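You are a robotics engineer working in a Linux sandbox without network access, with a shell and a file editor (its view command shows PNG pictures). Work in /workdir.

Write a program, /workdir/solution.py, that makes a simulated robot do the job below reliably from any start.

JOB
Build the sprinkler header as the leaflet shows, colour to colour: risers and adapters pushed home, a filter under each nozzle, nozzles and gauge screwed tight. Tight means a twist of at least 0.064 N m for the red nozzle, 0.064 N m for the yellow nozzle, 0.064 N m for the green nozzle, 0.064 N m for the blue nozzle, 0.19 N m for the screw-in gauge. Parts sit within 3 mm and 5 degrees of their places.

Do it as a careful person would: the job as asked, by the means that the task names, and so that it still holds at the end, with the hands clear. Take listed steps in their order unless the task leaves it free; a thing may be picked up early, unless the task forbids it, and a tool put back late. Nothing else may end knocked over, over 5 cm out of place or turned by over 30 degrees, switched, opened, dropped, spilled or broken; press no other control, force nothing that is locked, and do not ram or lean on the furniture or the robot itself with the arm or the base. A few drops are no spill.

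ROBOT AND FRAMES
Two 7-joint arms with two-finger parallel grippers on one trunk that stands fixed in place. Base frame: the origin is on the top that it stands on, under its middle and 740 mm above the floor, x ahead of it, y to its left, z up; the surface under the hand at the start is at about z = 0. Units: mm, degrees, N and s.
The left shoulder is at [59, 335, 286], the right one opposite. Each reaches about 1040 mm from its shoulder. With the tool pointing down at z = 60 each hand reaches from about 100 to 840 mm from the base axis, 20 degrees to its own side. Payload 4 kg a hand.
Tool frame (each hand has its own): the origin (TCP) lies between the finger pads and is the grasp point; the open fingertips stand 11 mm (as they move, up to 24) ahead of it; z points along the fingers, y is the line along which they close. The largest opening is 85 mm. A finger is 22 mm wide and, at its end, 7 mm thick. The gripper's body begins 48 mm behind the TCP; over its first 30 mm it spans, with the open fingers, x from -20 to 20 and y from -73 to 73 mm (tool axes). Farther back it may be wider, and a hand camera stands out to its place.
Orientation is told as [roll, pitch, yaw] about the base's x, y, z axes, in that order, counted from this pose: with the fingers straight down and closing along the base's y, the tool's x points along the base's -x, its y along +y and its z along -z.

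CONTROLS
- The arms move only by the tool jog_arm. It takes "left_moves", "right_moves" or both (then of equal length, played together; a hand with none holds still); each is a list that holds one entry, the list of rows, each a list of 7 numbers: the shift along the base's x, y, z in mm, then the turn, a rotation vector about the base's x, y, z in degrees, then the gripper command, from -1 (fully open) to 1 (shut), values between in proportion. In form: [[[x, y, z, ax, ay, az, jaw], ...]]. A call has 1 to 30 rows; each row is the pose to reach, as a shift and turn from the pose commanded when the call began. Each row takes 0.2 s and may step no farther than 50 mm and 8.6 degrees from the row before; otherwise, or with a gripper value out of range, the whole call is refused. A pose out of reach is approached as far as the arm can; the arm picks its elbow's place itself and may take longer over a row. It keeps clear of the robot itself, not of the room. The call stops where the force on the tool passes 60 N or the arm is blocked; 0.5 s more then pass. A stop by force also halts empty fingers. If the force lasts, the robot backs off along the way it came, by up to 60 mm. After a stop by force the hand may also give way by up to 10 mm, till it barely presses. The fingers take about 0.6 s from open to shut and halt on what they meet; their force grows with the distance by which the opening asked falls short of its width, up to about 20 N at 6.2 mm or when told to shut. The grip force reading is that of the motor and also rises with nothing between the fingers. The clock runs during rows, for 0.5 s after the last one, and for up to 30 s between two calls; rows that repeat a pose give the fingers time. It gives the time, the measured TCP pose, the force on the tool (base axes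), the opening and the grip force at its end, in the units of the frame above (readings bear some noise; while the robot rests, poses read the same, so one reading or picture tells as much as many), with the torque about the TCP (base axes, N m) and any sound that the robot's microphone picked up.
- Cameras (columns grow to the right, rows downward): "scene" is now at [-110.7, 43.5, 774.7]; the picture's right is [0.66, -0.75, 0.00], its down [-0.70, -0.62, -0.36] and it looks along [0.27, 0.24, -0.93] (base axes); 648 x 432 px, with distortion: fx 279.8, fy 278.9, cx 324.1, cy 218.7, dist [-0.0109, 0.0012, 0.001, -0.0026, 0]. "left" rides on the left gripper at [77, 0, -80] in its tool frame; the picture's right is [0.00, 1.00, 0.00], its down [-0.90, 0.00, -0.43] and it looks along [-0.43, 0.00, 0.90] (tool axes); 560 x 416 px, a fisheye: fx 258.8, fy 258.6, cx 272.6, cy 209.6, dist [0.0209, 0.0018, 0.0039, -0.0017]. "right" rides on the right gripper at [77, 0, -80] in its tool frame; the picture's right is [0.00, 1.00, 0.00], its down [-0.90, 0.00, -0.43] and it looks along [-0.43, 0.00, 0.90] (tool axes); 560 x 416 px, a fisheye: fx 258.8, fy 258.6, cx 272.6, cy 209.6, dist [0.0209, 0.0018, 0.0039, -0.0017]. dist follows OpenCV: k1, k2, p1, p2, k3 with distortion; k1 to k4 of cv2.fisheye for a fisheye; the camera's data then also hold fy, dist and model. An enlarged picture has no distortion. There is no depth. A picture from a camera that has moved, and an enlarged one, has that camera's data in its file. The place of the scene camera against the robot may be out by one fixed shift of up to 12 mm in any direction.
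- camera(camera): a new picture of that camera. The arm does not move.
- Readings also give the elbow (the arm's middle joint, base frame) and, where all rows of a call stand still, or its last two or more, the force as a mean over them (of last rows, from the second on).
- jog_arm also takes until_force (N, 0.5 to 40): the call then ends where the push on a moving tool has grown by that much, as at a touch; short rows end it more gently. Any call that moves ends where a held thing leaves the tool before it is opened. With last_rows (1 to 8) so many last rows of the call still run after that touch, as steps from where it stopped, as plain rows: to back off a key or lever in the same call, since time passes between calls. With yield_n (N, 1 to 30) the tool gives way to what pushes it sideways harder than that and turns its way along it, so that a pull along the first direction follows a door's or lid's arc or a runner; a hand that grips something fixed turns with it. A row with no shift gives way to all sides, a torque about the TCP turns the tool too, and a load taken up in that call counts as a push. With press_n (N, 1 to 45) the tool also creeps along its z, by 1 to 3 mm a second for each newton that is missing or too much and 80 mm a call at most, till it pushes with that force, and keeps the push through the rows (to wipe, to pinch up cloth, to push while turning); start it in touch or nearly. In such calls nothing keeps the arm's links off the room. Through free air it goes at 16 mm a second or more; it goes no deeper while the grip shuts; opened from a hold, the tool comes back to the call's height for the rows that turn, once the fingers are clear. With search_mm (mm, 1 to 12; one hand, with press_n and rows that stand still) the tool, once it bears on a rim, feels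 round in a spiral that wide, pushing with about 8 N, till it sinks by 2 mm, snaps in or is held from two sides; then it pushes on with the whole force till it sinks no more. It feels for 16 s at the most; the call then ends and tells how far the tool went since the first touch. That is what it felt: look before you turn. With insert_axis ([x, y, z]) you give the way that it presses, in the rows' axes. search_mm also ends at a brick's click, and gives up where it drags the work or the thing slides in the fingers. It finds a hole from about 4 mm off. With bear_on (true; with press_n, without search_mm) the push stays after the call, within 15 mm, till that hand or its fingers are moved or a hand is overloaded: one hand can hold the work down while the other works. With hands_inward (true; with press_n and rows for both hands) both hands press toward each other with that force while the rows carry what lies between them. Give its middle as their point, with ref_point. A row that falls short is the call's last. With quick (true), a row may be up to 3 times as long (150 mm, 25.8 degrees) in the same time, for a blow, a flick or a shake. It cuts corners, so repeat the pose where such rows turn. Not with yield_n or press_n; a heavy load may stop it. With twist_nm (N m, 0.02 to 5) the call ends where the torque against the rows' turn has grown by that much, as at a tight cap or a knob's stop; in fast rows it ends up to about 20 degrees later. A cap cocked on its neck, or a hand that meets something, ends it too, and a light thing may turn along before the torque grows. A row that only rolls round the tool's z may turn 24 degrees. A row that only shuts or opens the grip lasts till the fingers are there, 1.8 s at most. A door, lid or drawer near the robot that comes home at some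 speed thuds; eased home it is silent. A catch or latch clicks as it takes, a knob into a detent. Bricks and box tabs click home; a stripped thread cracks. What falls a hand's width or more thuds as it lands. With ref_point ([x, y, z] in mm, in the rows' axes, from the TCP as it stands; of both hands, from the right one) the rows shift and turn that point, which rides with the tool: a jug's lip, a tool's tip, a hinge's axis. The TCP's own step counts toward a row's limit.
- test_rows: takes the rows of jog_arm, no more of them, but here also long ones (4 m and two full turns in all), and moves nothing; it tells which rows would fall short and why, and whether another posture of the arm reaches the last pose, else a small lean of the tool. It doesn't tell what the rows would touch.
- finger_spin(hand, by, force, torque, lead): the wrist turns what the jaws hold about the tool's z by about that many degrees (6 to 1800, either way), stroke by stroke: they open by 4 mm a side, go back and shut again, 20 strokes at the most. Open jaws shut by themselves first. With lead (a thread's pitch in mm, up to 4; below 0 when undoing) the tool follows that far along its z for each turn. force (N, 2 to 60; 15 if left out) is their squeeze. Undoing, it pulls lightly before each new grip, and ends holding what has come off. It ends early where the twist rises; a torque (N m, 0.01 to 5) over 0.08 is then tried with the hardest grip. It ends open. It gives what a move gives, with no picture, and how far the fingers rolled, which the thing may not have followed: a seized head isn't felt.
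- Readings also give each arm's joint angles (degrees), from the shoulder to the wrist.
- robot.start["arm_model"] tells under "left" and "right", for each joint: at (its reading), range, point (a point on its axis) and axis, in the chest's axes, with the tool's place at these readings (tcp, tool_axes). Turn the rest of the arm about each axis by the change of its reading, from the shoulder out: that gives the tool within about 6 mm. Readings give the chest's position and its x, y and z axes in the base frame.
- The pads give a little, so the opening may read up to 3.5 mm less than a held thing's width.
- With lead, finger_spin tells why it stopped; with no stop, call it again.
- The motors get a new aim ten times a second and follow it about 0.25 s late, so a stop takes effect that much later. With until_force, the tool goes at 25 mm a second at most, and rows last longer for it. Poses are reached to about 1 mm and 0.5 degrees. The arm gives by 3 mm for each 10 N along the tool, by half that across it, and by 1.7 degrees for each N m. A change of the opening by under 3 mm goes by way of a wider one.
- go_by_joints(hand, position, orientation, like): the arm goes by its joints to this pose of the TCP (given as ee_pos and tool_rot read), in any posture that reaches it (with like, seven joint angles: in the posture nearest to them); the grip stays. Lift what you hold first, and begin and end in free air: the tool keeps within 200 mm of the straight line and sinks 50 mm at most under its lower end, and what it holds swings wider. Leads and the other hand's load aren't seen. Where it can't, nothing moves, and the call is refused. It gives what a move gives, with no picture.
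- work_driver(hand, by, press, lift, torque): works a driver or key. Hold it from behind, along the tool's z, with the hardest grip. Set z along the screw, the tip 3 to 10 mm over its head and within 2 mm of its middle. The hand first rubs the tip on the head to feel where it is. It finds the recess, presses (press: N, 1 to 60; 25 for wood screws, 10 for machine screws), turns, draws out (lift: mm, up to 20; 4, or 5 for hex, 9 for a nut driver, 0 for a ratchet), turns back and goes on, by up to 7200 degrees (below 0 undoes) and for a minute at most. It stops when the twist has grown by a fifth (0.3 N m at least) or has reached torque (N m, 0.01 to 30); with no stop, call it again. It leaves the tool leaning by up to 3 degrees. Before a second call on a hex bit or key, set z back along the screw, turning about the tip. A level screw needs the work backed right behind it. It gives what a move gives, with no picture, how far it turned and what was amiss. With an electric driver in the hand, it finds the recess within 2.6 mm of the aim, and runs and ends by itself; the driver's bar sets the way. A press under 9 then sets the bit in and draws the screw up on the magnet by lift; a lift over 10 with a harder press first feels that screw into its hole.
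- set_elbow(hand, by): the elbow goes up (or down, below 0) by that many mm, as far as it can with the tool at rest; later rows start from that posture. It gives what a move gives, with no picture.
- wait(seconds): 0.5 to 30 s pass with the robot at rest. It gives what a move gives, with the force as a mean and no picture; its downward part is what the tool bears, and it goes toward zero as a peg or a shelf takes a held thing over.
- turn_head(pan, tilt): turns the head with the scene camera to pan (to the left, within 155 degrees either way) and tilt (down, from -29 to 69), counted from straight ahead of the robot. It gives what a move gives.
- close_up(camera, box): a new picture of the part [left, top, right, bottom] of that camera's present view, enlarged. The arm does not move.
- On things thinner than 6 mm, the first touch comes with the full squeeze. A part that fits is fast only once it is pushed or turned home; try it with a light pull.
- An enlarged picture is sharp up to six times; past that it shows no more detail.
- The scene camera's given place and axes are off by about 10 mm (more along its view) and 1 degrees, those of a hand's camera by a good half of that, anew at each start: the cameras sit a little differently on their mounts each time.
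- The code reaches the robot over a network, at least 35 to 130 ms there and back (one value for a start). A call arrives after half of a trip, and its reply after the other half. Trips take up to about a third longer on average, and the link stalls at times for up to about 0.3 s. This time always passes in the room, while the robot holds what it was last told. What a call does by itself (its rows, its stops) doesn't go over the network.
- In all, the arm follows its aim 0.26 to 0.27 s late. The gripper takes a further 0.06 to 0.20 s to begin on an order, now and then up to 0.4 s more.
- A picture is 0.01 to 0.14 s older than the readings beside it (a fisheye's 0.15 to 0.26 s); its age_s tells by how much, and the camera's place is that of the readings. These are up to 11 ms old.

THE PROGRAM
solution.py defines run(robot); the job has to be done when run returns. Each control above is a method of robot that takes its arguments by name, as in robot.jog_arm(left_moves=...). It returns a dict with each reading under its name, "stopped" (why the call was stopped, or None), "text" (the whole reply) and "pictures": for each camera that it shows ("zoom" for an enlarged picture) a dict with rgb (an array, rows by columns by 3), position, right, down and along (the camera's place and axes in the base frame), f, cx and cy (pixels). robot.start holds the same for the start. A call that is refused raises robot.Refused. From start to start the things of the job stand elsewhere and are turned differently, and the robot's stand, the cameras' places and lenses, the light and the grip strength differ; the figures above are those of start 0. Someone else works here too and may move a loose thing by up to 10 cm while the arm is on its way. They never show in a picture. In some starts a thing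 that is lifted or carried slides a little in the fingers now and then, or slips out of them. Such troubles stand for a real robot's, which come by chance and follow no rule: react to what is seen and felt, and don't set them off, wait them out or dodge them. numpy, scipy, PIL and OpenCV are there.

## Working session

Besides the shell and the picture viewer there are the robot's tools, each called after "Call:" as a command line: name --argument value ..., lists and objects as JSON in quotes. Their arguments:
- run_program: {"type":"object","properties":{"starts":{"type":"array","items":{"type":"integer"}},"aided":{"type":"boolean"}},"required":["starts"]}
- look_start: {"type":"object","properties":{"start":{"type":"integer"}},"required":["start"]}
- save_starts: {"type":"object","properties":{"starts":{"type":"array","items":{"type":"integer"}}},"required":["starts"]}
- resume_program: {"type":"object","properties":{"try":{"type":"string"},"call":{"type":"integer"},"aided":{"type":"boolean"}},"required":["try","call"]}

Start 0 reads:
time: 0.0
left_ee_pos: [462.8, 593.2, 293.0]
left_tool_rot: [0.0, 0.0, 0.0]
left_ft_force: [-1.1, -0.7, 0.0]
left_torque: [0.02, 0.03, 0.04]
left_finger_gap: 85.1
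left_grasp_force: 0.1
left_joint angles: [-11.9, 26.3, 34.4, 78.8, -14.7, 79.4, -133.8]
left_elbow: [244.2, 373.8, 662.7]
right_ee_pos: [376.0, -8.4, 354.0]
right_tool_rot: [0.0, 0.0, 0.0]
right_ft_force: [-1.2, 0.6, 0.2]
right_torque: [-0.02, 0.01, 0.0]
right_finger_gap: 85.2
right_grasp_force: 0.1
right_joint angles: [45.8, 19.0, 0.7, 74.6, -0.2, 86.3, 134.9]
right_elbow: [162.3, -234.8, 684.4]
chest position: [-0.0, -0.1, 285.7]
chest axes: [[1.0, -0.0004, 0.0], [0.0004, 1.0, 0.0], [0.0, 0.0, 1.0]]
head pan, tilt: [41.5, 68.8]
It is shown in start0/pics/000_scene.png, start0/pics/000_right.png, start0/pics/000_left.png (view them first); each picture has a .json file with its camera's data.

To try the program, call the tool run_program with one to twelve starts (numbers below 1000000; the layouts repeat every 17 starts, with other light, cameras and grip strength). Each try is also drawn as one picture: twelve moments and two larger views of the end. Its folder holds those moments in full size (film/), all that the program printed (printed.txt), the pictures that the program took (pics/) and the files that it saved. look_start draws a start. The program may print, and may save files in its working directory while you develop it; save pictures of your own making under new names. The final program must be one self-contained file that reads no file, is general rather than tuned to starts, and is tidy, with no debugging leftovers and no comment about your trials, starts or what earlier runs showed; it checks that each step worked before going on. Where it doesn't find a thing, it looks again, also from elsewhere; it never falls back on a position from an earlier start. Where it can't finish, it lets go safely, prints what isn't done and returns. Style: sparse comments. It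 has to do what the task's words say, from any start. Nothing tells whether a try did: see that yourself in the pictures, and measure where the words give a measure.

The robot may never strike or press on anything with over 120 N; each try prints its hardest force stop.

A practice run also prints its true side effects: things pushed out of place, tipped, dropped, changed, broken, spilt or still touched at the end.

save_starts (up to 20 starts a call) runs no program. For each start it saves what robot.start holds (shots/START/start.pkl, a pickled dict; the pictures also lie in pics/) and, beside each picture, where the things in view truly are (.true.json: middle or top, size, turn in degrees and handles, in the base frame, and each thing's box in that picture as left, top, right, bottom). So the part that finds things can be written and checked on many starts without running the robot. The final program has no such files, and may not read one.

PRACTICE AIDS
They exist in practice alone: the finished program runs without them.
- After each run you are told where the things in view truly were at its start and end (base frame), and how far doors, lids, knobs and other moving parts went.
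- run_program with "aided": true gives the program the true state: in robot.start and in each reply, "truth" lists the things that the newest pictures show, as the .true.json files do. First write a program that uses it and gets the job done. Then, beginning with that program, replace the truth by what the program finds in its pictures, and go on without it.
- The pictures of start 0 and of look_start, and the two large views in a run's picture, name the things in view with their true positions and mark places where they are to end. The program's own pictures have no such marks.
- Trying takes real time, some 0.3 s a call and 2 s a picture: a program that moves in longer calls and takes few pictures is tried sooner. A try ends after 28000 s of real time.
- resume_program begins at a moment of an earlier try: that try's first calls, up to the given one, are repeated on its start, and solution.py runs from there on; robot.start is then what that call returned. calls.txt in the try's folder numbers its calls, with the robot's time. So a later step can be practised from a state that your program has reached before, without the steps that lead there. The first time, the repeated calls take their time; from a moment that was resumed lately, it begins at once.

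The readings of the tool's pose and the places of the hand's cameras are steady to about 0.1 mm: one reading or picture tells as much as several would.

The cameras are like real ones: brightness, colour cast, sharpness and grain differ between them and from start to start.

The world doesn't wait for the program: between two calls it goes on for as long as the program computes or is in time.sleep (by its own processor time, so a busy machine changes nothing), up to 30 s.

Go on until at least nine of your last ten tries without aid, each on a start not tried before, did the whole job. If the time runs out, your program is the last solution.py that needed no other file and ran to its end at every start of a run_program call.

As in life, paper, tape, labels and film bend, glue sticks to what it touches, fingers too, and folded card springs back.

```bash
cd /workdir; ls -laR . | head -50; cat start0/pics/*.json; nproc; free -g; python3 -c "import cv2, scipy, numpy; print(cv2.__version__, scipy.__version__, numpy.__version__)"; pip list 2>/dev/null
```

```text
.:
total 16
drwxr-xr-x  4 agent agent 4096 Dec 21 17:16 .
drwxr-xr-x 22 root  root  4096 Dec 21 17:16 ..
drwxr-xr-x  2 agent agent 4096 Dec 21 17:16 pics
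drwxr-xr-x  3 agent agent 4096 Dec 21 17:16 start0

./pics:
total 8
drwxr-xr-x 2 agent agent 4096 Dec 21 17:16 .
drwxr-xr-x 4 agent agent 4096 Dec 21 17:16 ..

./start0:
total 12
drwxr-xr-x 3 agent agent 4096 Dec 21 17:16 .
drwxr-xr-x 4 agent agent 4096 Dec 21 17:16 ..
drwxr-xr-x 2 agent agent 4096 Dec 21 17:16 pics

./start0/pics:
total 1092
drwxr-xr-x 2 agent agent   4096 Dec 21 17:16 .
drwxr-xr-x 3 agent agent   4096 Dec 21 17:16 ..
-rw-r--r-- 1 agent agent    269 Jan  1  1970 000_left.json
-rw-r--r-- 1 agent agent 312322 Jan  1  1970 000_left.png
-rw-r--r-- 1 agent agent    269 Jan  1  1970 000_right.json
-rw-r--r-- 1 agent agent 345441 Jan  1  1970 000_right.png
-rw-r--r-- 1 agent agent    272 Jan  1  1970 000_scene.json
-rw-r--r-- 1 agent agent 431506 Jan  1  1970 000_scene.png
{"position": [387.3, 593.3, 371.6], "right": [-0.0012, 1.0, -0.001], "down": [0.9023, 0.0015, 0.4311], "along": [0.4311, -0.0003, -0.9023], "f": 258.8, "cx": 272.6, "cy": 209.6, "fy": 258.6, "dist": [0.0209, 0.0018, 0.0039, -0.0017], "model": "fisheye", "age_s": 0.216}{"position": [298.9, -9.9, 433.7], "right": [-0.0012, 1.0, -0.0008], "down": [0.9023, 0.0015, 0.4313], "along": [0.4313, -0.0003, -0.9022], "f": 258.8, "cx": 272.6, "cy": 209.6, "fy": 258.6, "dist": [0.0209, 0.0018, 0.0039, -0.0017], "model": "fisheye", "age_s": 0.202}{"position": [-110.7, 43.5, 774.7], "right": [0.6617, -0.7498, 0.0], "down": [-0.6988, -0.6167, -0.3624], "along": [0.2717, 0.2398, -0.932], "f": 279.8, "cx": 324.1, "cy": 218.7, "fy": 278.9, "dist": [-0.0109, 0.0012, 0.001, -0.0026, 0], "model": "radial", "age_s": 0.027}2
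               total        used        free      shared  buff/cache   available
Mem:               3           0           3           0           0           3
Swap:              0           0           0
4.12.0 1.16.1 2.3.5
```

View /workdir/start0/pics/000_scene.png

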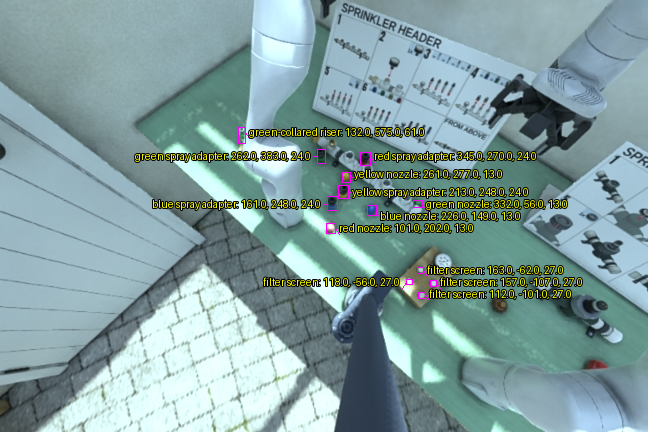

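View /workdir/start0/pics/000_right.png

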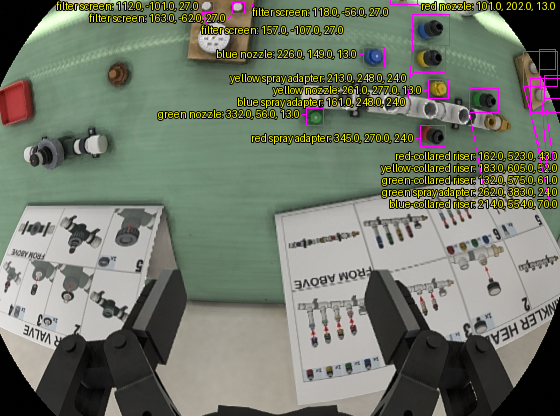

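View /workdir/start0/pics/000_left.png

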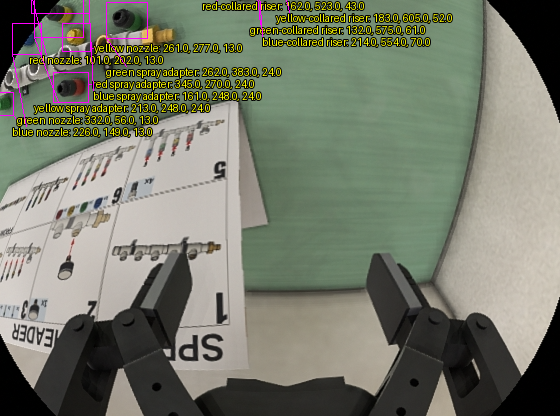

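Call:
save_starts --starts '[0,1,2,3,4,5,6,7,8,9,10,11,12,13,14,15,16]'

```text
shots/0: start.pkl, pics/000_scene.true.json, pics/000_right.true.json, pics/000_left.true.json
shots/1: start.pkl, pics/000_scene.true.json, pics/000_right.true.json, pics/000_left.true.json
shots/2: start.pkl, pics/000_scene.true.json, pics/000_right.true.json, pics/000_left.true.json
shots/3: start.pkl, pics/000_scene.true.json, pics/000_right.true.json, pics/000_left.true.json
shots/4: start.pkl, pics/000_scene.true.json, pics/000_right.true.json, pics/000_left.true.json
shots/5: start.pkl, pics/000_scene.true.json, pics/000_right.true.json, pics/000_left.true.json
shots/6: start.pkl, pics/000_scene.true.json, pics/000_right.true.json, pics/000_left.true.json
shots/7: start.pkl, pics/000_scene.true.json, pics/000_right.true.json, pics/000_left.true.json
shots/8: start.pkl, pics/000_scene.true.json, pics/000_right.true.json, pics/000_left.true.json
shots/9: start.pkl, pics/000_scene.true.json, pics/000_right.true.json, pics/000_left.true.json
shots/10: start.pkl, pics/000_scene.true.json, pics/000_right.true.json, pics/000_left.true.json
shots/11: start.pkl, pics/000_scene.true.json, pics/000_right.true.json, pics/000_left.true.json
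shots/12: start.pkl, pics/000_scene.true.json, pics/000_right.true.json, pics/000_left.true.json
shots/13: start.pkl, pics/000_scene.true.json, pics/000_right.true.json, pics/000_left.true.json
shots/14: start.pkl, pics/000_scene.true.json, pics/000_right.true.json, pics/000_left.true.json
shots/15: start.pkl, pics/000_scene.true.json, pics/000_right.true.json, pics/000_left.true.json
shots/16: start.pkl, pics/000_scene.true.json, pics/000_right.true.json, pics/000_left.true.json
```

```bash
cd /workdir; ls -R shots | head -40; cat shots/0/pics/*.true.json
```

```text
shots:
0
1
10
11
12
13
14
15
16
2
3
4
5
6
7
8
9

shots/0:
pics
start.pkl

shots/0/pics:
000_left.json
000_left.png
000_left.true.json
000_right.json
000_right.png
000_right.true.json
000_scene.json
000_scene.png
000_scene.true.json

shots/1:
pics
start.pkl

shots/1/pics:
000_left.json
{"time_s": 0.0, "things": [{"name": "filter screen", "centre": [118.0, -56.0, 27.0], "size": [14.0, 14.0, 30.0], "yaw": -98.0, "tilt": 0, "foot_top_z": [12.0, 42.0]}, {"name": "filter screen", "centre": [112.0, -101.0, 27.0], "size": [14.0, 14.0, 30.0], "yaw": -98.0, "tilt": 0, "foot_top_z": [12.0, 42.0]}, {"name": "filter screen", "centre": [163.0, -62.0, 27.0], "size": [14.0, 14.0, 30.0], "yaw": -98.0, "tilt": 0, "foot_top_z": [12.0, 42.0]}, {"name": "filter screen", "centre": [157.0, -107.0, 27.0], "size": [14.0, 14.0, 30.0], "yaw": -98.0, "tilt": 0, "foot_top_z": [12.0, 42.0]}, {"name": "red-collared riser", "centre": [162.0, 523.0, 43.0], "size": [27.0, 27.0, 65.0], "yaw": -59.0, "tilt": 0, "foot_top_z": [10.0, 75.0], "box": [202, -85, 233, -51]}, {"name": "red spray adapter", "centre": [345.0, 270.0, 24.0], "size": [27.0, 27.0, 48.0], "yaw": -81.0, "tilt": 0, "foot_top_z": [0.0, 48.0], "box": [53, 72, 88, 102]}, {"name":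 "red nozzle", "centre": [101.0, 202.0, 13.0], "size": [25.0, 25.0, 25.0], "yaw": -114.0, "tilt": 0, "foot_top_z": [0.0, 25.0], "box": [29, -45, 64, -14]}, {"name": "yellow-collared riser", "centre": [183.0, 605.0, 52.0], "size": [27.0, 27.0, 83.0], "yaw": -59.0, "tilt": 0, "foot_top_z": [10.0, 93.0], "box": [276, -82, 303, -42]}, {"name": "yellow spray adapter", "centre": [213.0, 248.0, 24.0], "size": [27.0, 27.0, 48.0], "yaw": -95.0, "tilt": 0, "foot_top_z": [0.0, 48.0], "box": [34, -9, 83, 37]}, {"name": "yellow nozzle", "centre": [261.0, 277.0, 13.0], "size": [25.0, 25.0, 25.0], "yaw": -97.0, "tilt": 0, "foot_top_z": [0.0, 25.0], "box": [62, 23, 90, 51]}, {"name": "green-collared riser", "centre": [132.0, 575.0, 61.0], "size": [27.0, 27.0, 101.0], "yaw": -59.0, "tilt": 0, "foot_top_z": [10.0, 111.0], "box": [250, -94, 271, -72]}, {"name": "green spray adapter", "centre": [262.0, 383.0, 24.0], "size": [27.0, 27.0, 48.0], "yaw": -115.0, "tilt": 0, "foot_top_z": [0.0, 48.0], "box": [106, 2, 147, 38]}, {"name": "green nozzle", "centre": [332.0, 56.0, 13.0], "size": [25.0, 25.0, 25.0], "yaw": -66.0, "tilt": 0, "foot_top_z": [0.0, 25.0], "box": [-6, 92, 13, 115]}, {"name": "blue-collared riser", "centre": [214.0, 554.0, 70.0], "size": [27.0, 27.0, 119.0], "yaw": -59.0, "tilt": 0, "foot_top_z": [10.0, 129.0], "box": [216, -79, 258, -21]}, {"name": "blue spray adapter", "centre": [161.0, 248.0, 24.0], "size": [27.0, 27.0, 48.0], "yaw": -123.0, "tilt": 0, "foot_top_z": [0.0, 48.0], "box": [31, -41, 89, 13]}, {"name": "blue nozzle", "centre": [226.0, 149.0, 13.0], "size": [25.0, 25.0, 25.0], "yaw": -92.0, "tilt": 0, "foot_top_z": [0.0, 25.0], "box": [12, 23, 41, 54]}]}{"time_s": 0.0, "things": [{"name": "filter screen", "centre": [118.0, -56.0, 27.0], "size": [14.0, 14.0, 30.0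], "yaw": -98.0, "tilt": 0, "foot_top_z": [12.0, 42.0], "box": [237, -25, 248, -15]}, {"name": "filter screen", "centre": [112.0, -101.0, 27.0], "size": [14.0, 14.0, 30.0], "yaw": -98.0, "tilt": 0, "foot_top_z": [12.0, 42.0], "box": [205, -27, 218, -15]}, {"name": "filter screen", "centre": [163.0, -62.0, 27.0], "size": [14.0, 14.0, 30.0], "yaw": -98.0, "tilt": 0, "foot_top_z": [12.0, 42.0], "box": [232, 2, 244, 13]}, {"name": "filter screen", "centre": [157.0, -107.0, 27.0], "size": [14.0, 14.0, 30.0], "yaw": -98.0, "tilt": 0, "foot_top_z": [12.0, 42.0], "box": [201, 1, 213, 12]}, {"name": "red-collared riser", "centre": [162.0, 523.0, 43.0], "size": [27.0, 27.0, 65.0], "yaw": -59.0, "tilt": 0, "foot_top_z": [10.0, 75.0], "box": [523, 51, 557, 86]}, {"name": "red spray adapter", "centre": [345.0, 270.0, 24.0], "size": [27.0, 27.0, 48.0], "yaw": -81.0, "tilt": 0, "foot_top_z": [0.0, 48.0], "box": [420, 125, 445, 146]}, {"name": "red nozzle", "centre": [101.0, 202.0, 13.0], "size": [25.0, 25.0, 25.0], "yaw": -114.0, "tilt": 0, "foot_top_z": [0.0, 25.0], "box": [390, -19, 417, 4]}, {"name": "yellow-collared riser", "centre": [183.0, 605.0, 52.0], "size": [27.0, 27.0, 83.0], "yaw": -59.0, "tilt": 0, "foot_top_z": [10.0, 93.0], "box": [544, 75, 563, 98]}, {"name": "yellow spray adapter", "centre": [213.0, 248.0, 24.0], "size": [27.0, 27.0, 48.0], "yaw": -95.0, "tilt": 0, "foot_top_z": [0.0, 48.0], "box": [413, 45, 445, 72]}, {"name": "yellow nozzle", "centre": [261.0, 277.0, 13.0], "size": [25.0, 25.0, 25.0], "yaw": -97.0, "tilt": 0, "foot_top_z": [0.0, 25.0], "box": [428, 79, 448, 98]}, {"name": "green-collared riser", "centre": [132.0, 575.0, 61.0], "size": [27.0, 27.0, 101.0], "yaw": -59.0, "tilt": 0, "foot_top_z": [10.0, 111.0], "box": [539, 49, 555, 69]}, {"name": "green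 spray adapter", "centre": [262.0, 383.0, 24.0], "size": [27.0, 27.0, 48.0], "yaw": -115.0, "tilt": 0, "foot_top_z": [0.0, 48.0], "box": [469, 88, 498, 112]}, {"name": "green nozzle", "centre": [332.0, 56.0, 13.0], "size": [25.0, 25.0, 25.0], "yaw": -66.0, "tilt": 0, "foot_top_z": [0.0, 25.0], "box": [306, 108, 323, 125]}, {"name": "blue-collared riser", "centre": [214.0, 554.0, 70.0], "size": [27.0, 27.0, 119.0], "yaw": -59.0, "tilt": 0, "foot_top_z": [10.0, 129.0], "box": [530, 78, 566, 112]}, {"name": "blue spray adapter", "centre": [161.0, 248.0, 24.0], "size": [27.0, 27.0, 48.0], "yaw": -123.0, "tilt": 0, "foot_top_z": [0.0, 48.0], "box": [412, 14, 449, 45]}, {"name": "blue nozzle", "centre": [226.0, 149.0, 13.0], "size": [25.0, 25.0, 25.0], "yaw": -92.0, "tilt": 0, "foot_top_z": [0.0, 25.0], "box": [363, 47, 384, 67]}]}{"time_s": 0.0, "things": [{"name": "filter screen", "centre": [118.0, -56.0, 27.0], "size": [14.0, 14.0, 30.0], "yaw": -98.0, "tilt": 0, "foot_top_z": [12.0, 42.0], "box": [406, 279, 412, 284]}, {"name": "filter screen", "centre": [112.0, -101.0, 27.0], "size": [14.0, 14.0, 30.0], "yaw": -98.0, "tilt": 0, "foot_top_z": [12.0, 42.0], "box": [418, 292, 425, 298]}, {"name": "filter screen", "centre": [163.0, -62.0, 27.0], "size": [14.0, 14.0, 30.0], "yaw": -98.0, "tilt": 0, "foot_top_z": [12.0, 42.0], "box": [417, 267, 423, 273]}, {"name": "filter screen", "centre": [157.0, -107.0, 27.0], "size": [14.0, 14.0, 30.0], "yaw": -98.0, "tilt": 0, "foot_top_z": [12.0, 42.0], "box": [430, 280, 436, 286]}, {"name": "red-collared riser", "centre": [162.0, 523.0, 43.0], "size": [27.0, 27.0, 65.0], "yaw": -59.0, "tilt": 0, "foot_top_z": [10.0, 75.0]}, {"name": "red spray adapter", "centre": [345.0, 270.0, 24.0], "size": [27.0, 27.0, 48.0], "yaw": -81.0, "tilt": 0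, "foot_top_z": [0.0, 48.0], "box": [360, 152, 370, 165]}, {"name": "red nozzle", "centre": [101.0, 202.0, 13.0], "size": [25.0, 25.0, 25.0], "yaw": -114.0, "tilt": 0, "foot_top_z": [0.0, 25.0], "box": [326, 223, 335, 233]}, {"name": "yellow-collared riser", "centre": [183.0, 605.0, 52.0], "size": [27.0, 27.0, 83.0], "yaw": -59.0, "tilt": 0, "foot_top_z": [10.0, 93.0]}, {"name": "yellow spray adapter", "centre": [213.0, 248.0, 24.0], "size": [27.0, 27.0, 48.0], "yaw": -95.0, "tilt": 0, "foot_top_z": [0.0, 48.0], "box": [338, 185, 348, 198]}, {"name": "yellow nozzle", "centre": [261.0, 277.0, 13.0], "size": [25.0, 25.0, 25.0], "yaw": -97.0, "tilt": 0, "foot_top_z": [0.0, 25.0], "box": [342, 172, 350, 182]}, {"name": "green-collared riser", "centre": [132.0, 575.0, 61.0], "size": [27.0, 27.0, 101.0], "yaw": -59.0, "tilt": 0, "foot_top_z": [10.0, 111.0], "box": [238, 127, 245, 143]}, {"name": "green spray adapter", "centre": [262.0, 383.0, 24.0], "size": [27.0, 27.0, 48.0], "yaw": -115.0, "tilt": 0, "foot_top_z": [0.0, 48.0], "box": [317, 149, 325, 163]}, {"name": "green nozzle", "centre": [332.0, 56.0, 13.0], "size": [25.0, 25.0, 25.0], "yaw": -66.0, "tilt": 0, "foot_top_z": [0.0, 25.0], "box": [413, 200, 422, 207]}, {"name": "blue-collared riser", "centre": [214.0, 554.0, 70.0], "size": [27.0, 27.0, 119.0], "yaw": -59.0, "tilt": 0, "foot_top_z": [10.0, 129.0]}, {"name": "blue spray adapter", "centre": [161.0, 248.0, 24.0], "size": [27.0, 27.0, 48.0], "yaw": -123.0, "tilt": 0, "foot_top_z": [0.0, 48.0], "box": [327, 196, 337, 210]}, {"name": "blue nozzle", "centre": [226.0, 149.0, 13.0], "size": [25.0, 25.0, 25.0], "yaw": -92.0, "tilt": 0, "foot_top_z": [0.0, 25.0], "box": [367, 205, 376, 215]}]}
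```

```bash
cd /workdir; cat > /tmp/a.py <<'E'
import pickle, json, numpy as np, cv2
s=pickle.load(open('shots/0/start.pkl','rb'))
for k,v in s.items():
    if k=='pictures':
        for c,p in v.items(): print(c,{a:(b.shape if a=='rgb' else b) for a,b in p.items()})
    else: print(k,repr(v))
ims=[]
for i in range(17):
    s=pickle.load(open(f'shots/{i}/start.pkl','rb'))
    print(i,{k:s[k] for k in s if 'ee_pos' in k or 'head' in k or 'tool_rot' in k or k=='chest position'}, s['pictures']['scene']['position'], list(s['pictures']))
    ims.append(s['pictures']['scene']['rgb'][:,:,::-1])
ims.append(ims[0]*0)
for k in range(3):
    cv2.imwrite(f'/tmp/m{k}.png',np.vstack([np.hstack(ims[k*6+r*3:k*6+r*3+3]) for r in range(2)]))
E
python3 /tmp/a.py
```

```text
stopped None
text 'time: 0.0\nleft_ee_pos: [462.8, 593.2, 293.0]\nleft_tool_rot: [0.0, 0.0, 0.0]\nleft_ft_force: [-1.1, -0.7, 0.0]\nleft_torque: [0.02, 0.03, 0.04]\nleft_finger_gap: 85.1\nleft_grasp_force: 0.1\nleft_joint angles: [-11.9, 26.3, 34.4, 78.8, -14.7, 79.4, -133.8]\nleft_elbow: [244.2, 373.8, 662.7]\nright_ee_pos: [376.0, -8.4, 354.0]\nright_tool_rot: [0.0, 0.0, 0.0]\nright_ft_force: [-1.2, 0.6, 0.2]\nright_torque: [-0.02, 0.01, 0.0]\nright_finger_gap: 85.2\nright_grasp_force: 0.1\nright_joint angles: [45.8, 19.0, 0.7, 74.6, -0.2, 86.3, 134.9]\nright_elbow: [162.3, -234.8, 684.4]\nchest position: [-0.0, -0.1, 285.7]\nchest axes: [[1.0, -0.0004, 0.0], [0.0004, 1.0, 0.0], [0.0, 0.0, 1.0]]\nhead pan, tilt: [41.5, 68.8]'
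time 0.0
left_ee_pos [462.8, 593.2, 293.0]
left_tool_rot [0.0, 0.0, 0.0]
left_ft_force [-1.1, -0.7, 0.0]
left_torque [0.02, 0.03, 0.04]
left_finger_gap 85.1
left_grasp_force 0.1
left_joint angles [-11.9, 26.3, 34.4, 78.8, -14.7, 79.4, -133.8]
left_elbow [244.2, 373.8, 662.7]
right_ee_pos [376.0, -8.4, 354.0]
right_tool_rot [0.0, 0.0, 0.0]
right_ft_force [-1.2, 0.6, 0.2]
right_torque [-0.02, 0.01, 0.0]
right_finger_gap 85.2
right_grasp_force 0.1
right_joint angles [45.8, 19.0, 0.7, 74.6, -0.2, 86.3, 134.9]
right_elbow [162.3, -234.8, 684.4]
chest position [-0.0, -0.1, 285.7]
chest axes [[1.0, -0.0004, 0.0], [0.0004, 1.0, 0.0], [0.0, 0.0, 1.0]]
head pan, tilt [41.5, 68.8]
scene {'position': array([-110.7,   43.5,  774.7]), 'right': array([ 0.6617, -0.7498,  0.    ]), 'down': array([-0.6988, -0.6167, -0.3624]), 'along': array([ 0.2717,  0.2398, -0.932 ]), 'f': 279.8, 'cx': 324.1, 'cy': 218.7, 'fy': 278.9, 'dist': array([-0.0109,  0.0012,  0.001 , -0.0026,  0.    ]), 'model': 'radial', 'age_s': 0.027, 'rgb': (432, 648, 3)}
right {'position': array([298.9,  -9.9, 433.7]), 'right': array([-1.2e-03,  1.0e+00, -8.0e-04]), 'down': array([0.9023, 0.0015, 0.4313]), 'along': array([ 4.313e-01, -3.000e-04, -9.022e-01]), 'f': 258.8, 'cx': 272.6, 'cy': 209.6, 'fy': 258.6, 'dist': array([ 0.0209,  0.0018,  0.0039, -0.0017]), 'model': 'fisheye', 'age_s': 0.202, 'rgb': (416, 560, 3)}
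left {'position': array([387.3, 593.3, 371.6]), 'right': array([-0.0012,  1.    , -0.001 ]), 'down': array([0.9023, 0.0015, 0.4311]), 'along': array([ 4.311e-01, -3.000e-04, -9.023e-01]), 'f': 258.8, 'cx': 272.6, 'cy': 209.6, 'fy': 258.6, 'dist': array([ 0.0209,  0.0018,  0.0039, -0.0017]), 'model': 'fisheye', 'age_s': 0.216, 'rgb': (416, 560, 3)}
arm_model {'left': {'at': [-11.86, 26.25, 34.37, 78.76, -14.72, 79.43, -133.83], 'range': [[-175.0, 175.0], [-126.0, 126.0], [-175.0, 175.0], [2.0, 145.0], [-175.0, 175.0], [-117.0, 117.0], [-175.0, 175.0]], 'point': [[60.0, 330.0, -128.3], [58.9, 335.3, 0.0], [148.7, 360.6, 188.7], [244.0, 375.3, 375.8], [390.2, 518.5, 336.0], [462.4, 593.5, 316.6], [462.6, 593.4, 149.2]], 'axis': [[0.0, 0.0, -1.0], [-0.2055, 0.9787, 0.0], [0.4329, 0.0909, 0.8969], [-0.6652, 0.7037, 0.2497], [0.6811, 0.7089, -0.1832], [-0.7211, 0.6929, -0.0001], [0.0001, 0.0, -1.0]], 'slides': [False, False, False, False, False, False, False], 'tcp': [462.6, 593.4, 7.1], 'tool_axes': [[-1.0, 0.0004, -0.0001], [0.0004, 1.0, 0.0], [0.0001, 0.0, -1.0]]}, 'right': {'at': [45.81, 19.02, 0.71, 74.63, -0.23, 86.34, 134.85], 'range': [[-175.0, 175.0], [-126.0, 126.0], [-175.0, 175.0], [2.0, 145.0], [-175.0, 175.0], [-117.0, 117.0], [-175.0, 175.0]], 'point': [[60.0, -330.0, -128.3], [63.9, -333.7, 0.0], [116.2, -289.0, 198.9], [159.5, -235.4, 397.8], [301.7, -83.5, 384.5], [376.2, -8.5, 377.8], [376.1, -8.3, 210.3]], 'axis': [[0.0, 0.0, 1.0], [-0.717, 0.6971, 0.0], [-0.2271, -0.2336, -0.9454], [-0.7088, 0.7054, -0.004], [-0.7042, -0.7072, 0.0636], [-0.7086, 0.7056, 0.0001], [-0.0001, -0.0002, 1.0]], 'slides': [False, False, False, False, False, False, False], 'tcp': [376.1, -8.3, 68.3], 'tool_axes': [[-1.0, 0.0004, -0.0001], [0.0004, 1.0, 0.0002], [0.0001, 0.0002, -1.0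]]}}
0 {'left_ee_pos': [462.8, 593.2, 293.0], 'left_tool_rot': [0.0, 0.0, 0.0], 'right_ee_pos': [376.0, -8.4, 354.0], 'right_tool_rot': [0.0, 0.0, 0.0], 'chest position': [-0.0, -0.1, 285.7], 'head pan, tilt': [41.5, 68.8]} [-110.7   43.5  774.7] ['scene', 'right', 'left']
1 {'left_ee_pos': [369.2, 72.9, 358.8], 'left_tool_rot': [-0.1, 0.0, -0.1], 'right_ee_pos': [447.4, -309.2, 287.0], 'right_tool_rot': [0.0, 0.0, -0.1], 'chest position': [0.1, 0.0, 285.8], 'head pan, tilt': [-9.7, 68.8]} [-95.2 -11.1 774.7] ['scene', 'right', 'left']
2 {'left_ee_pos': [454.7, 68.4, 372.4], 'left_tool_rot': [0.0, 0.0, 0.0], 'right_ee_pos': [361.2, -284.3, 368.6], 'right_tool_rot': [0.0, 0.0, 0.0], 'chest position': [0.1, 0.1, 285.9], 'head pan, tilt': [16.5, 68.8]} [-97.   18.7 774.8] ['scene', 'right', 'left']
3 {'left_ee_pos': [65.0, 801.8, 296.3], 'left_tool_rot': [0.0, 0.0, 0.0], 'right_ee_pos': [376.3, 2.0, 323.0], 'right_tool_rot': [0.0, 0.0, 0.0], 'chest position': [0.1, -0.1, 285.9], 'head pan, tilt': [51.4, 61.9]} [-111.8   60.5  783.3] ['scene', 'right', 'left']
4 {'left_ee_pos': [208.0, 781.6, 278.4], 'left_tool_rot': [0.0, 0.0, 0.0], 'right_ee_pos': [370.2, 65.2, 267.4], 'right_tool_rot': [0.0, -0.2, 0.0], 'chest position': [0.1, -0.0, 285.9], 'head pan, tilt': [42.4, 64.6]} [-106.2   49.2  779.7] ['scene', 'right', 'left']
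5 {'left_ee_pos': [62.3, 676.2, 360.4], 'left_tool_rot': [0.0, 0.0, 0.0], 'right_ee_pos': [375.3, 27.0, 303.8], 'right_tool_rot': [0.0, 0.0, 0.0], 'chest position': [-0.1, -0.1, 285.8], 'head pan, tilt': [37.8, 58.8]} [-95.1  50.3 787.6] ['scene', 'right', 'left']
6 {'left_ee_pos': [459.8, -7.8, 372.4], 'left_tool_rot': [0.0, 0.0, 0.0], 'right_ee_pos': [498.2, -498.7, 330.7], 'right_tool_rot': [0.0, 0.0, 0.0], 'chest position': [-0.1, 0.1, 285.8], 'head pan, tilt': [4.2, 67.5]} [-92.3   5.  776.1] ['scene', 'right', 'left']
7 {'left_ee_pos': [457.6, -45.9, 371.5], 'left_tool_rot': [0.0, 0.0, 0.0], 'right_ee_pos': [420.0, -465.5, 330.7], 'right_tool_rot': [0.0, 0.0, 0.0], 'chest position': [-0.1, -0.3, 285.8], 'head pan, tilt': [-13.1, 68.8]} [-96.  -14.9 774.7] ['scene', 'right', 'left']
8 {'left_ee_pos': [542.4, 35.2, 294.7], 'left_tool_rot': [0.0, 0.0, 0.0], 'right_ee_pos': [537.3, -452.3, 291.4], 'right_tool_rot': [0.0, -0.1, 0.0], 'chest position': [-0.0, -0.1, 285.9], 'head pan, tilt': [11.2, 68.8]} [-95.5  12.7 774.8] ['scene', 'right', 'left']
9 {'left_ee_pos': [456.4, 56.2, 372.5], 'left_tool_rot': [0.0, 0.0, 0.0], 'right_ee_pos': [433.3, -328.3, 319.6], 'right_tool_rot': [0.0, -0.1, -0.1], 'chest position': [-0.1, -0.1, 285.8], 'head pan, tilt': [12.9, 58.0]} [-78.9  18.5 788.7] ['scene', 'right', 'left']
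10 {'left_ee_pos': [425.3, 174.4, 327.9], 'left_tool_rot': [0.0, 0.0, 0.0], 'right_ee_pos': [415.8, -196.9, 350.0], 'right_tool_rot': [0.1, -0.1, 0.0], 'chest position': [-0.1, -0.0, 285.9], 'head pan, tilt': [33.1, 68.6]} [-104.7   36.1  774.9] ['scene', 'right', 'left']
11 {'left_ee_pos': [452.6, 81.5, 302.6], 'left_tool_rot': [0.0, 0.0, -0.1], 'right_ee_pos': [401.0, -367.1, 294.8], 'right_tool_rot': [0.0, -0.1, 0.0], 'chest position': [0.0, -0.1, 285.9], 'head pan, tilt': [0.7, 69.4]} [-95.4   0.8 774. ] ['scene', 'right', 'left']
12 {'left_ee_pos': [391.0, 490.0, 310.2], 'left_tool_rot': [0.0, 0.0, -0.1], 'right_ee_pos': [370.9, 64.4, 290.5], 'right_tool_rot': [0.1, 0.0, -0.1], 'chest position': [-0.1, -0.2, 285.8], 'head pan, tilt': [42.2, 65.4]} [-107.    48.1  778.8] ['scene', 'right', 'left']
13 {'left_ee_pos': [541.1, 49.5, 319.4], 'left_tool_rot': [0.0, 0.0, 0.0], 'right_ee_pos': [471.4, -270.7, 272.9], 'right_tool_rot': [0.0, 0.0, -0.1], 'chest position': [-0.1, 0.1, 285.9], 'head pan, tilt': [16.3, 64.4]} [-89.9  20.6 779.9] ['scene', 'right', 'left']
14 {'left_ee_pos': [457.5, -46.5, 372.5], 'left_tool_rot': [0.0, 0.0, 0.0], 'right_ee_pos': [431.6, -593.1, 277.2], 'right_tool_rot': [0.0, 0.0, 0.0], 'chest position': [0.1, -0.0, 285.7], 'head pan, tilt': [-16.6, 65.5]} [-91.6 -20.4 778.6] ['scene', 'right', 'left']
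15 {'left_ee_pos': [458.0, -40.1, 372.5], 'left_tool_rot': [0.0, 0.0, 0.0], 'right_ee_pos': [430.2, -533.9, 361.0], 'right_tool_rot': [0.0, 0.0, 0.0], 'chest position': [0.1, 0.0, 285.7], 'head pan, tilt': [-4.2, 68.0]} [-93.2  -4.9 775.5] ['scene', 'right', 'left']
16 {'left_ee_pos': [436.4, 523.6, 316.3], 'left_tool_rot': [0.0, 0.0, 0.0], 'right_ee_pos': [375.1, 27.3, 368.9], 'right_tool_rot': [0.0, 0.0, 0.0], 'chest position': [0.1, -0.2, 285.8], 'head pan, tilt': [46.0, 68.8]} [-114.3   47.3  774.7] ['scene', 'right', 'left']
```

View /tmp/m0.png

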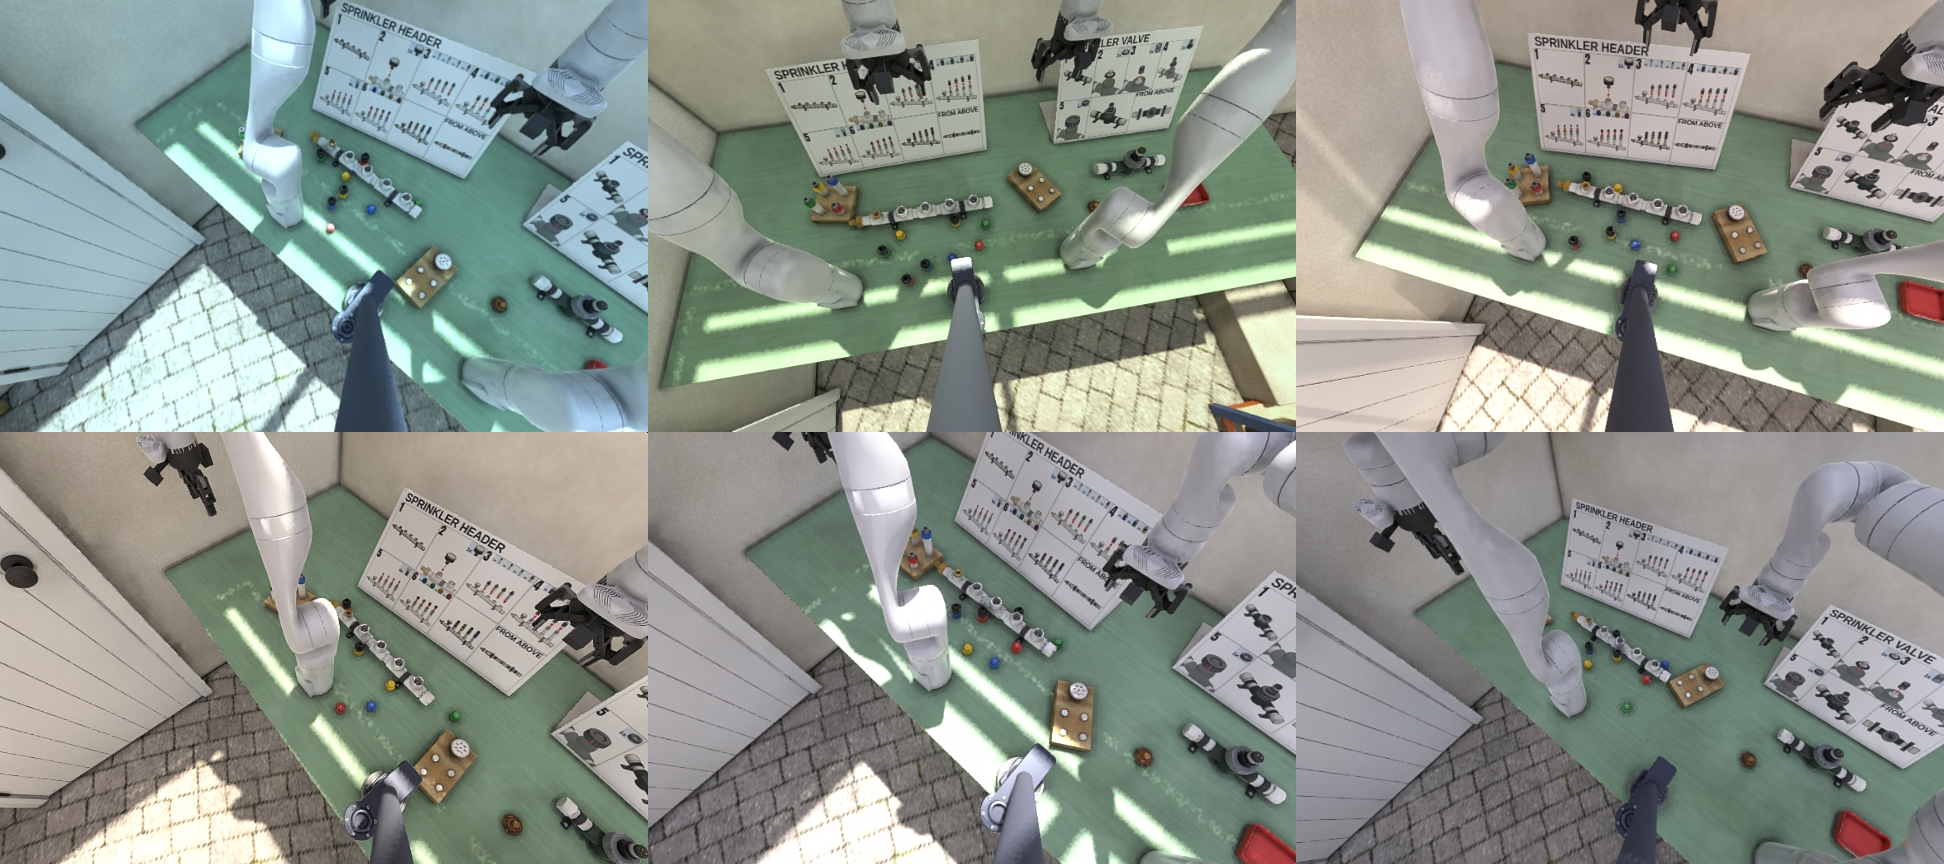

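View /tmp/m1.png

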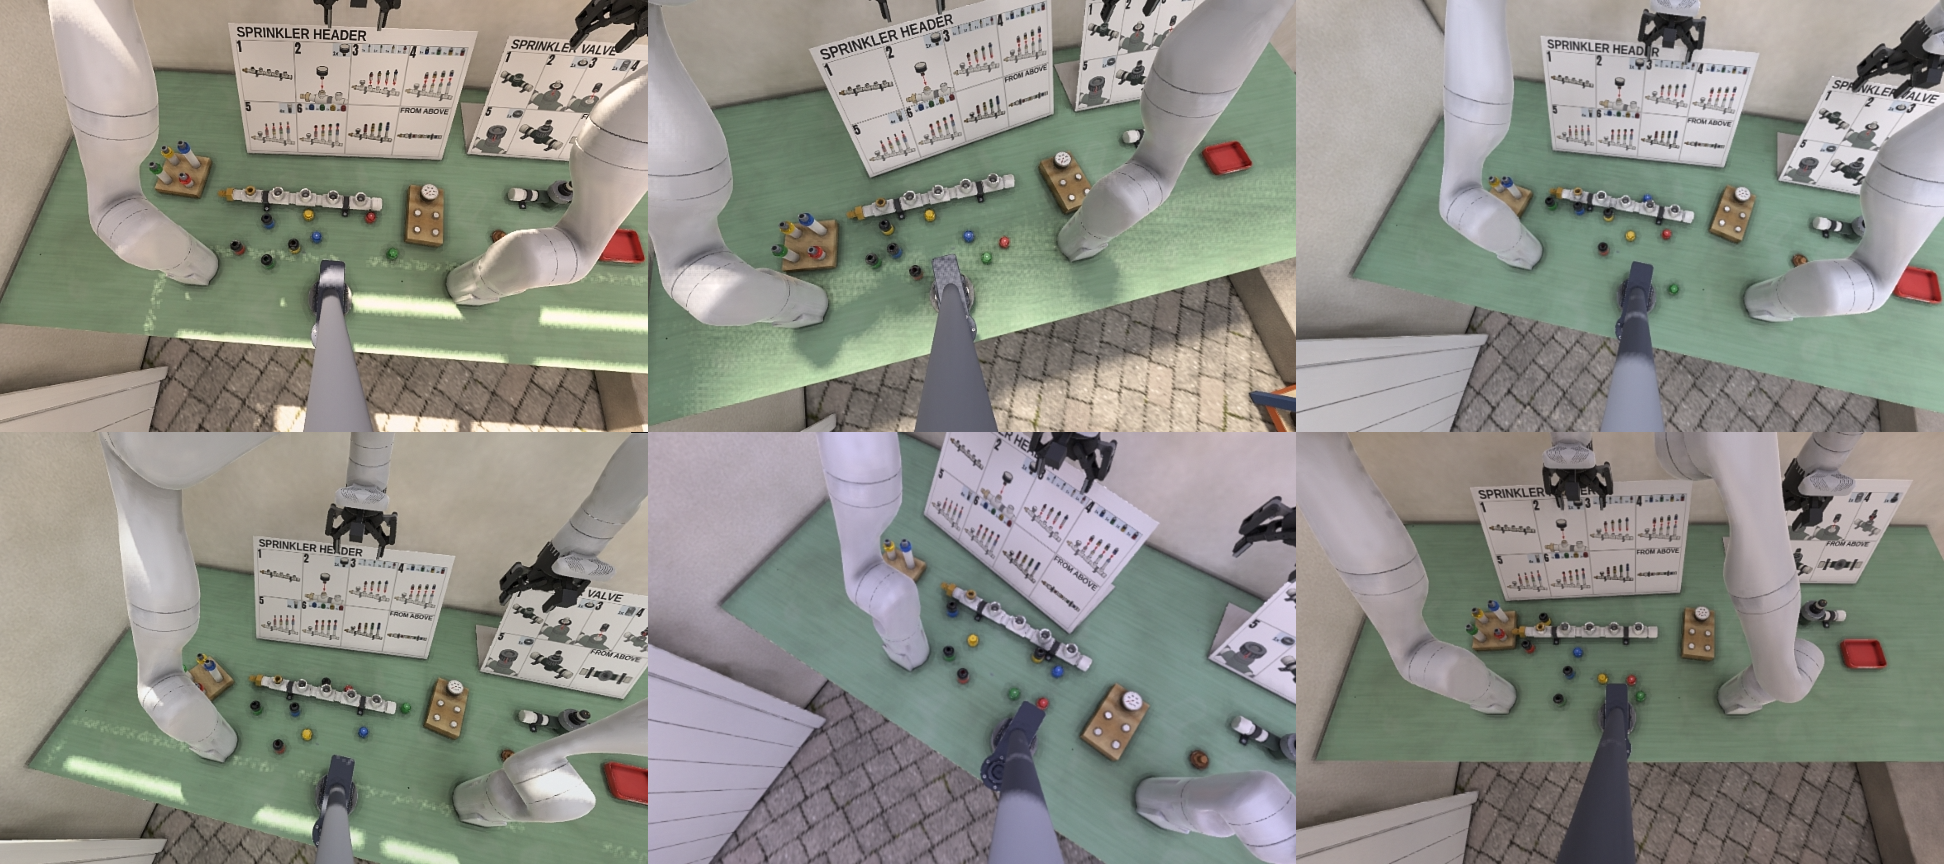

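View /tmp/m2.png

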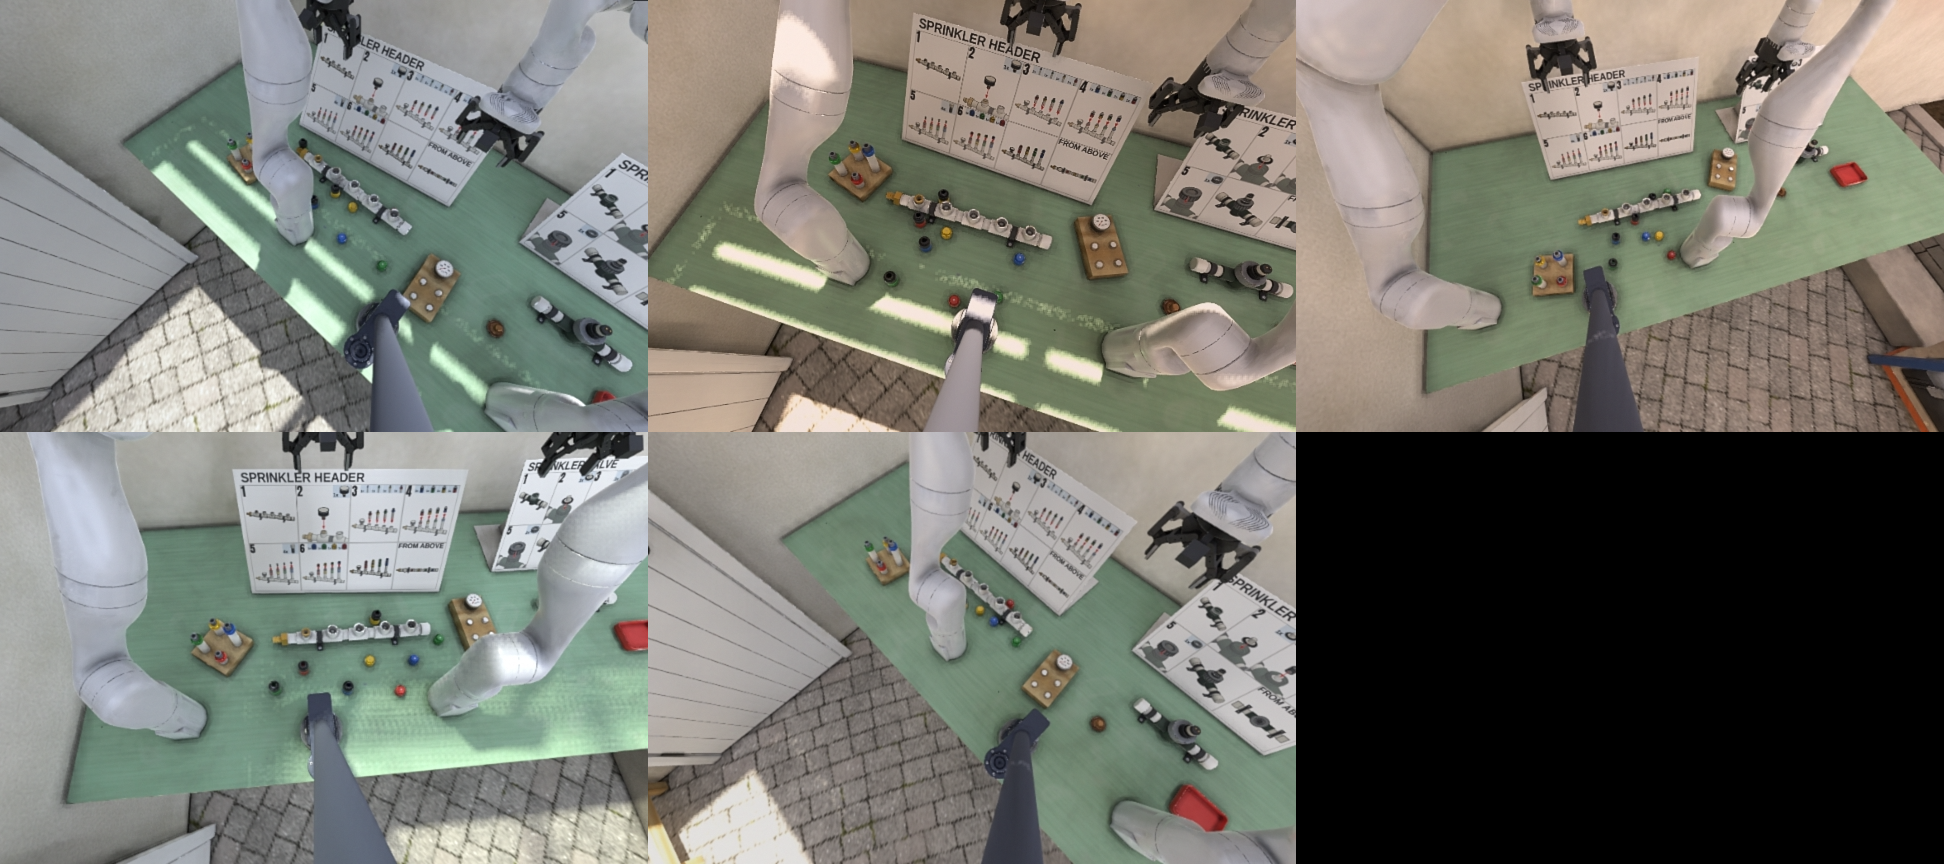

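```bash
cd /workdir; cat > solution.py <<'E'
def run(robot):
    r=robot.close_up(camera='scene', box=[230,15,480,165])
    print(r['text']); print({k:(v.shape if k=='rgb' else v) for k,v in r['pictures']['zoom'].items()})
    for b in ([235,35,343,107],[340,35,448,107],[380,40,488,112],[235,95,343,167],[340,95,448,167],[210,170,390,290],[140,120,248,210],[385,175,475,255]):
        r=robot.close_up(camera='scene', box=b)
        print(b,{k:(v.shape if k=='rgb' else v) for k,v in r['pictures']['zoom'].items()})
    print(robot.start.get('truth'))
    print([a for a in dir(robot) if not a.startswith('__')])
E
python3 - <<'E'
import json
for i in range(17):
    t=json.load(open(f'/workdir/shots/{i}/pics/000_scene.true.json'))['things']
    print(i,' | '.join(''.join(w[0] for w in x['name'].replace('-collared','').split())+' %d,%d'%tuple(x['centre'][:2]) for x in t))
E
```

```text
0 fs 118,-56 | fs 112,-101 | fs 163,-62 | fs 157,-107 | rr 162,523 | rsa 345,270 | rn 101,202 | yr 183,605 | ysa 213,248 | yn 261,277 | gr 132,575 | gsa 262,383 | gn 332,56 | br 214,554 | bsa 161,248 | bn 226,149
1 fs 230,-262 | fs 251,-303 | fs 270,-240 | fs 292,-281 | rr 295,337 | rsa 58,154 | rn 126,-57 | yr 364,386 | ysa 210,2 | yn 195,169 | gr 305,396 | gsa 150,216 | gn 188,-88 | br 354,327 | bsa 91,100 | bn 100,25
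2 fs 189,-240 | fs 214,-278 | fs 227,-215 | fs 252,-253 | rr 211,356 | rsa 93,205 | rn 189,-60 | yr 241,435 | ysa 147,116 | yn 291,137 | gr 186,411 | gsa 294,235 | gn 93,-72 | br 266,380 | bsa 205,102 | bn 134,41
3 fs 104,-22 | fs 107,-68 | fs 150,-19 | fs 153,-65 | rr 137,564 | rsa 286,467 | rn 57,222 | yr 180,637 | ysa 213,325 | yn 208,186 | gr 122,622 | gsa 158,456 | gn 279,17 | br 195,579 | bsa 120,396 | bn 125,175
4 fs 147,-5 | fs 171,-45 | fs 187,18 | fs 210,-21 | rr 253,603 | rsa 266,347 | rn 255,216 | yr 314,661 | ysa 333,274 | yn 163,308 | gr 255,663 | gsa 120,416 | gn 340,142 | br 313,601 | bsa 226,407 | bn 182,229
5 fs 305,96 | fs 286,54 | fs 347,77 | fs 328,35 | rr 161,649 | rsa 331,370 | rn 261,189 | yr 232,695 | ysa 270,318 | yn 183,374 | gr 173,707 | gsa 89,426 | gn 147,182 | br 219,636 | bsa 232,412 | bn 344,172
6 fs 184,-205 | fs 180,-251 | fs 230,-209 | fs 226,-254 | rr 274,397 | rsa 110,239 | rn 219,-92 | yr 339,451 | ysa 124,98 | yn 214,71 | gr 279,457 | gsa 80,159 | gn 125,-148 | br 334,392 | bsa 186,174 | bn 154,45
7 fs 164,-345 | fs 171,-390 | fs 209,-338 | fs 216,-383 | rr 164,283 | rsa 72,71 | rn 97,-152 | yr 231,335 | ysa 201,124 | yn 211,13 | gr 172,343 | gsa 124,166 | gn 69,-99 | br 224,276 | bsa 137,114 | bn 133,-70
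8 fs 247,-198 | fs 237,-243 | fs 292,-209 | fs 282,-254 | rsa 111,114 | rn 191,-52 | yr 227,462 | ysa 214,124 | yn 165,48 | gsa 215,300 | gn 41,-94 | br 217,402 | bsa 217,214 | bn 290,21 | sg 339,-244 | hl 533,87
9 fs 246,-229 | fs 236,-274 | fs 290,-239 | fs 281,-284 | rr 177,430 | rsa 81,169 | rn 284,19 | yr 259,451 | ysa 285,88 | yn 130,106 | gr 208,481 | gsa 170,263 | gn 266,-150 | br 228,399 | bsa 190,156 | bn 170,-42
10 fs 115,-149 | fs 110,-195 | fs 160,-153 | fs 156,-199 | rr 197,464 | rsa 69,180 | rn 113,-16 | yr 254,528 | ysa 214,50 | yn 164,210 | gr 194,524 | gsa 100,240 | gn 98,53 | br 257,468 | bsa 207,301 | bn 204,-10
11 fs 202,-213 | fs 196,-258 | fs 248,-218 | fs 242,-264 | rr 233,337 | rsa 207,263 | rn 108,-40 | yr 288,401 | ysa 296,222 | yn 112,41 | gr 228,397 | gsa 49,158 | gn 62,-65 | br 293,341 | bsa 128,138 | bn 192,117
12 fs 110,-27 | fs 112,-73 | fs 156,-25 | fs 158,-71 | rr 95,570 | rsa 158,414 | rn 277,149 | yr 163,620 | ysa 218,324 | yn 214,251 | gr 104,629 | gsa 278,512 | gn 129,80 | br 154,561 | bsa 148,347 | bn 117,212
13 fs 230,-239 | fs 248,-281 | fs 272,-221 | fs 290,-263 | rr 258,390 | rsa 214,210 | rn 50,63 | yr 334,428 | ysa 294,173 | yn 205,135 | gr 277,447 | gsa 53,218 | gn 89,-29 | br 315,371 | bsa 158,173 | bn 194,-55
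14 fs 296,-509 | fs 273,-549 | fs 336,-532 | fs 313,-572 | rr 72,94 | rsa 219,-175 | rn 70,-251 | yr 142,142 | ysa 278,-254 | yn 143,-235 | gr 83,153 | gsa 90,-63 | gn 293,-318 | br 131,83 | bsa 169,-94 | bn 153,-192
15 fs 210,-436 | fs 214,-482 | fs 256,-432 | fs 260,-478 | rr 203,240 | rsa 167,33 | rn 86,-212 | yr 286,253 | ysa 302,-179 | yn 176,-145 | gr 238,289 | gsa 119,109 | gn 223,-346 | br 251,205 | bsa 103,-76 | bn 168,-264
16 fs 138,67 | fs 141,21 | fs 184,70 | fs 187,24 | rr 74,678 | rsa 107,542 | rn 292,300 | yr 142,728 | ysa 182,405 | yn 205,350 | gr 83,738 | gsa 162,535 | gn 208,194 | br 133,669 | bsa 154,477 | bn 208,291
```

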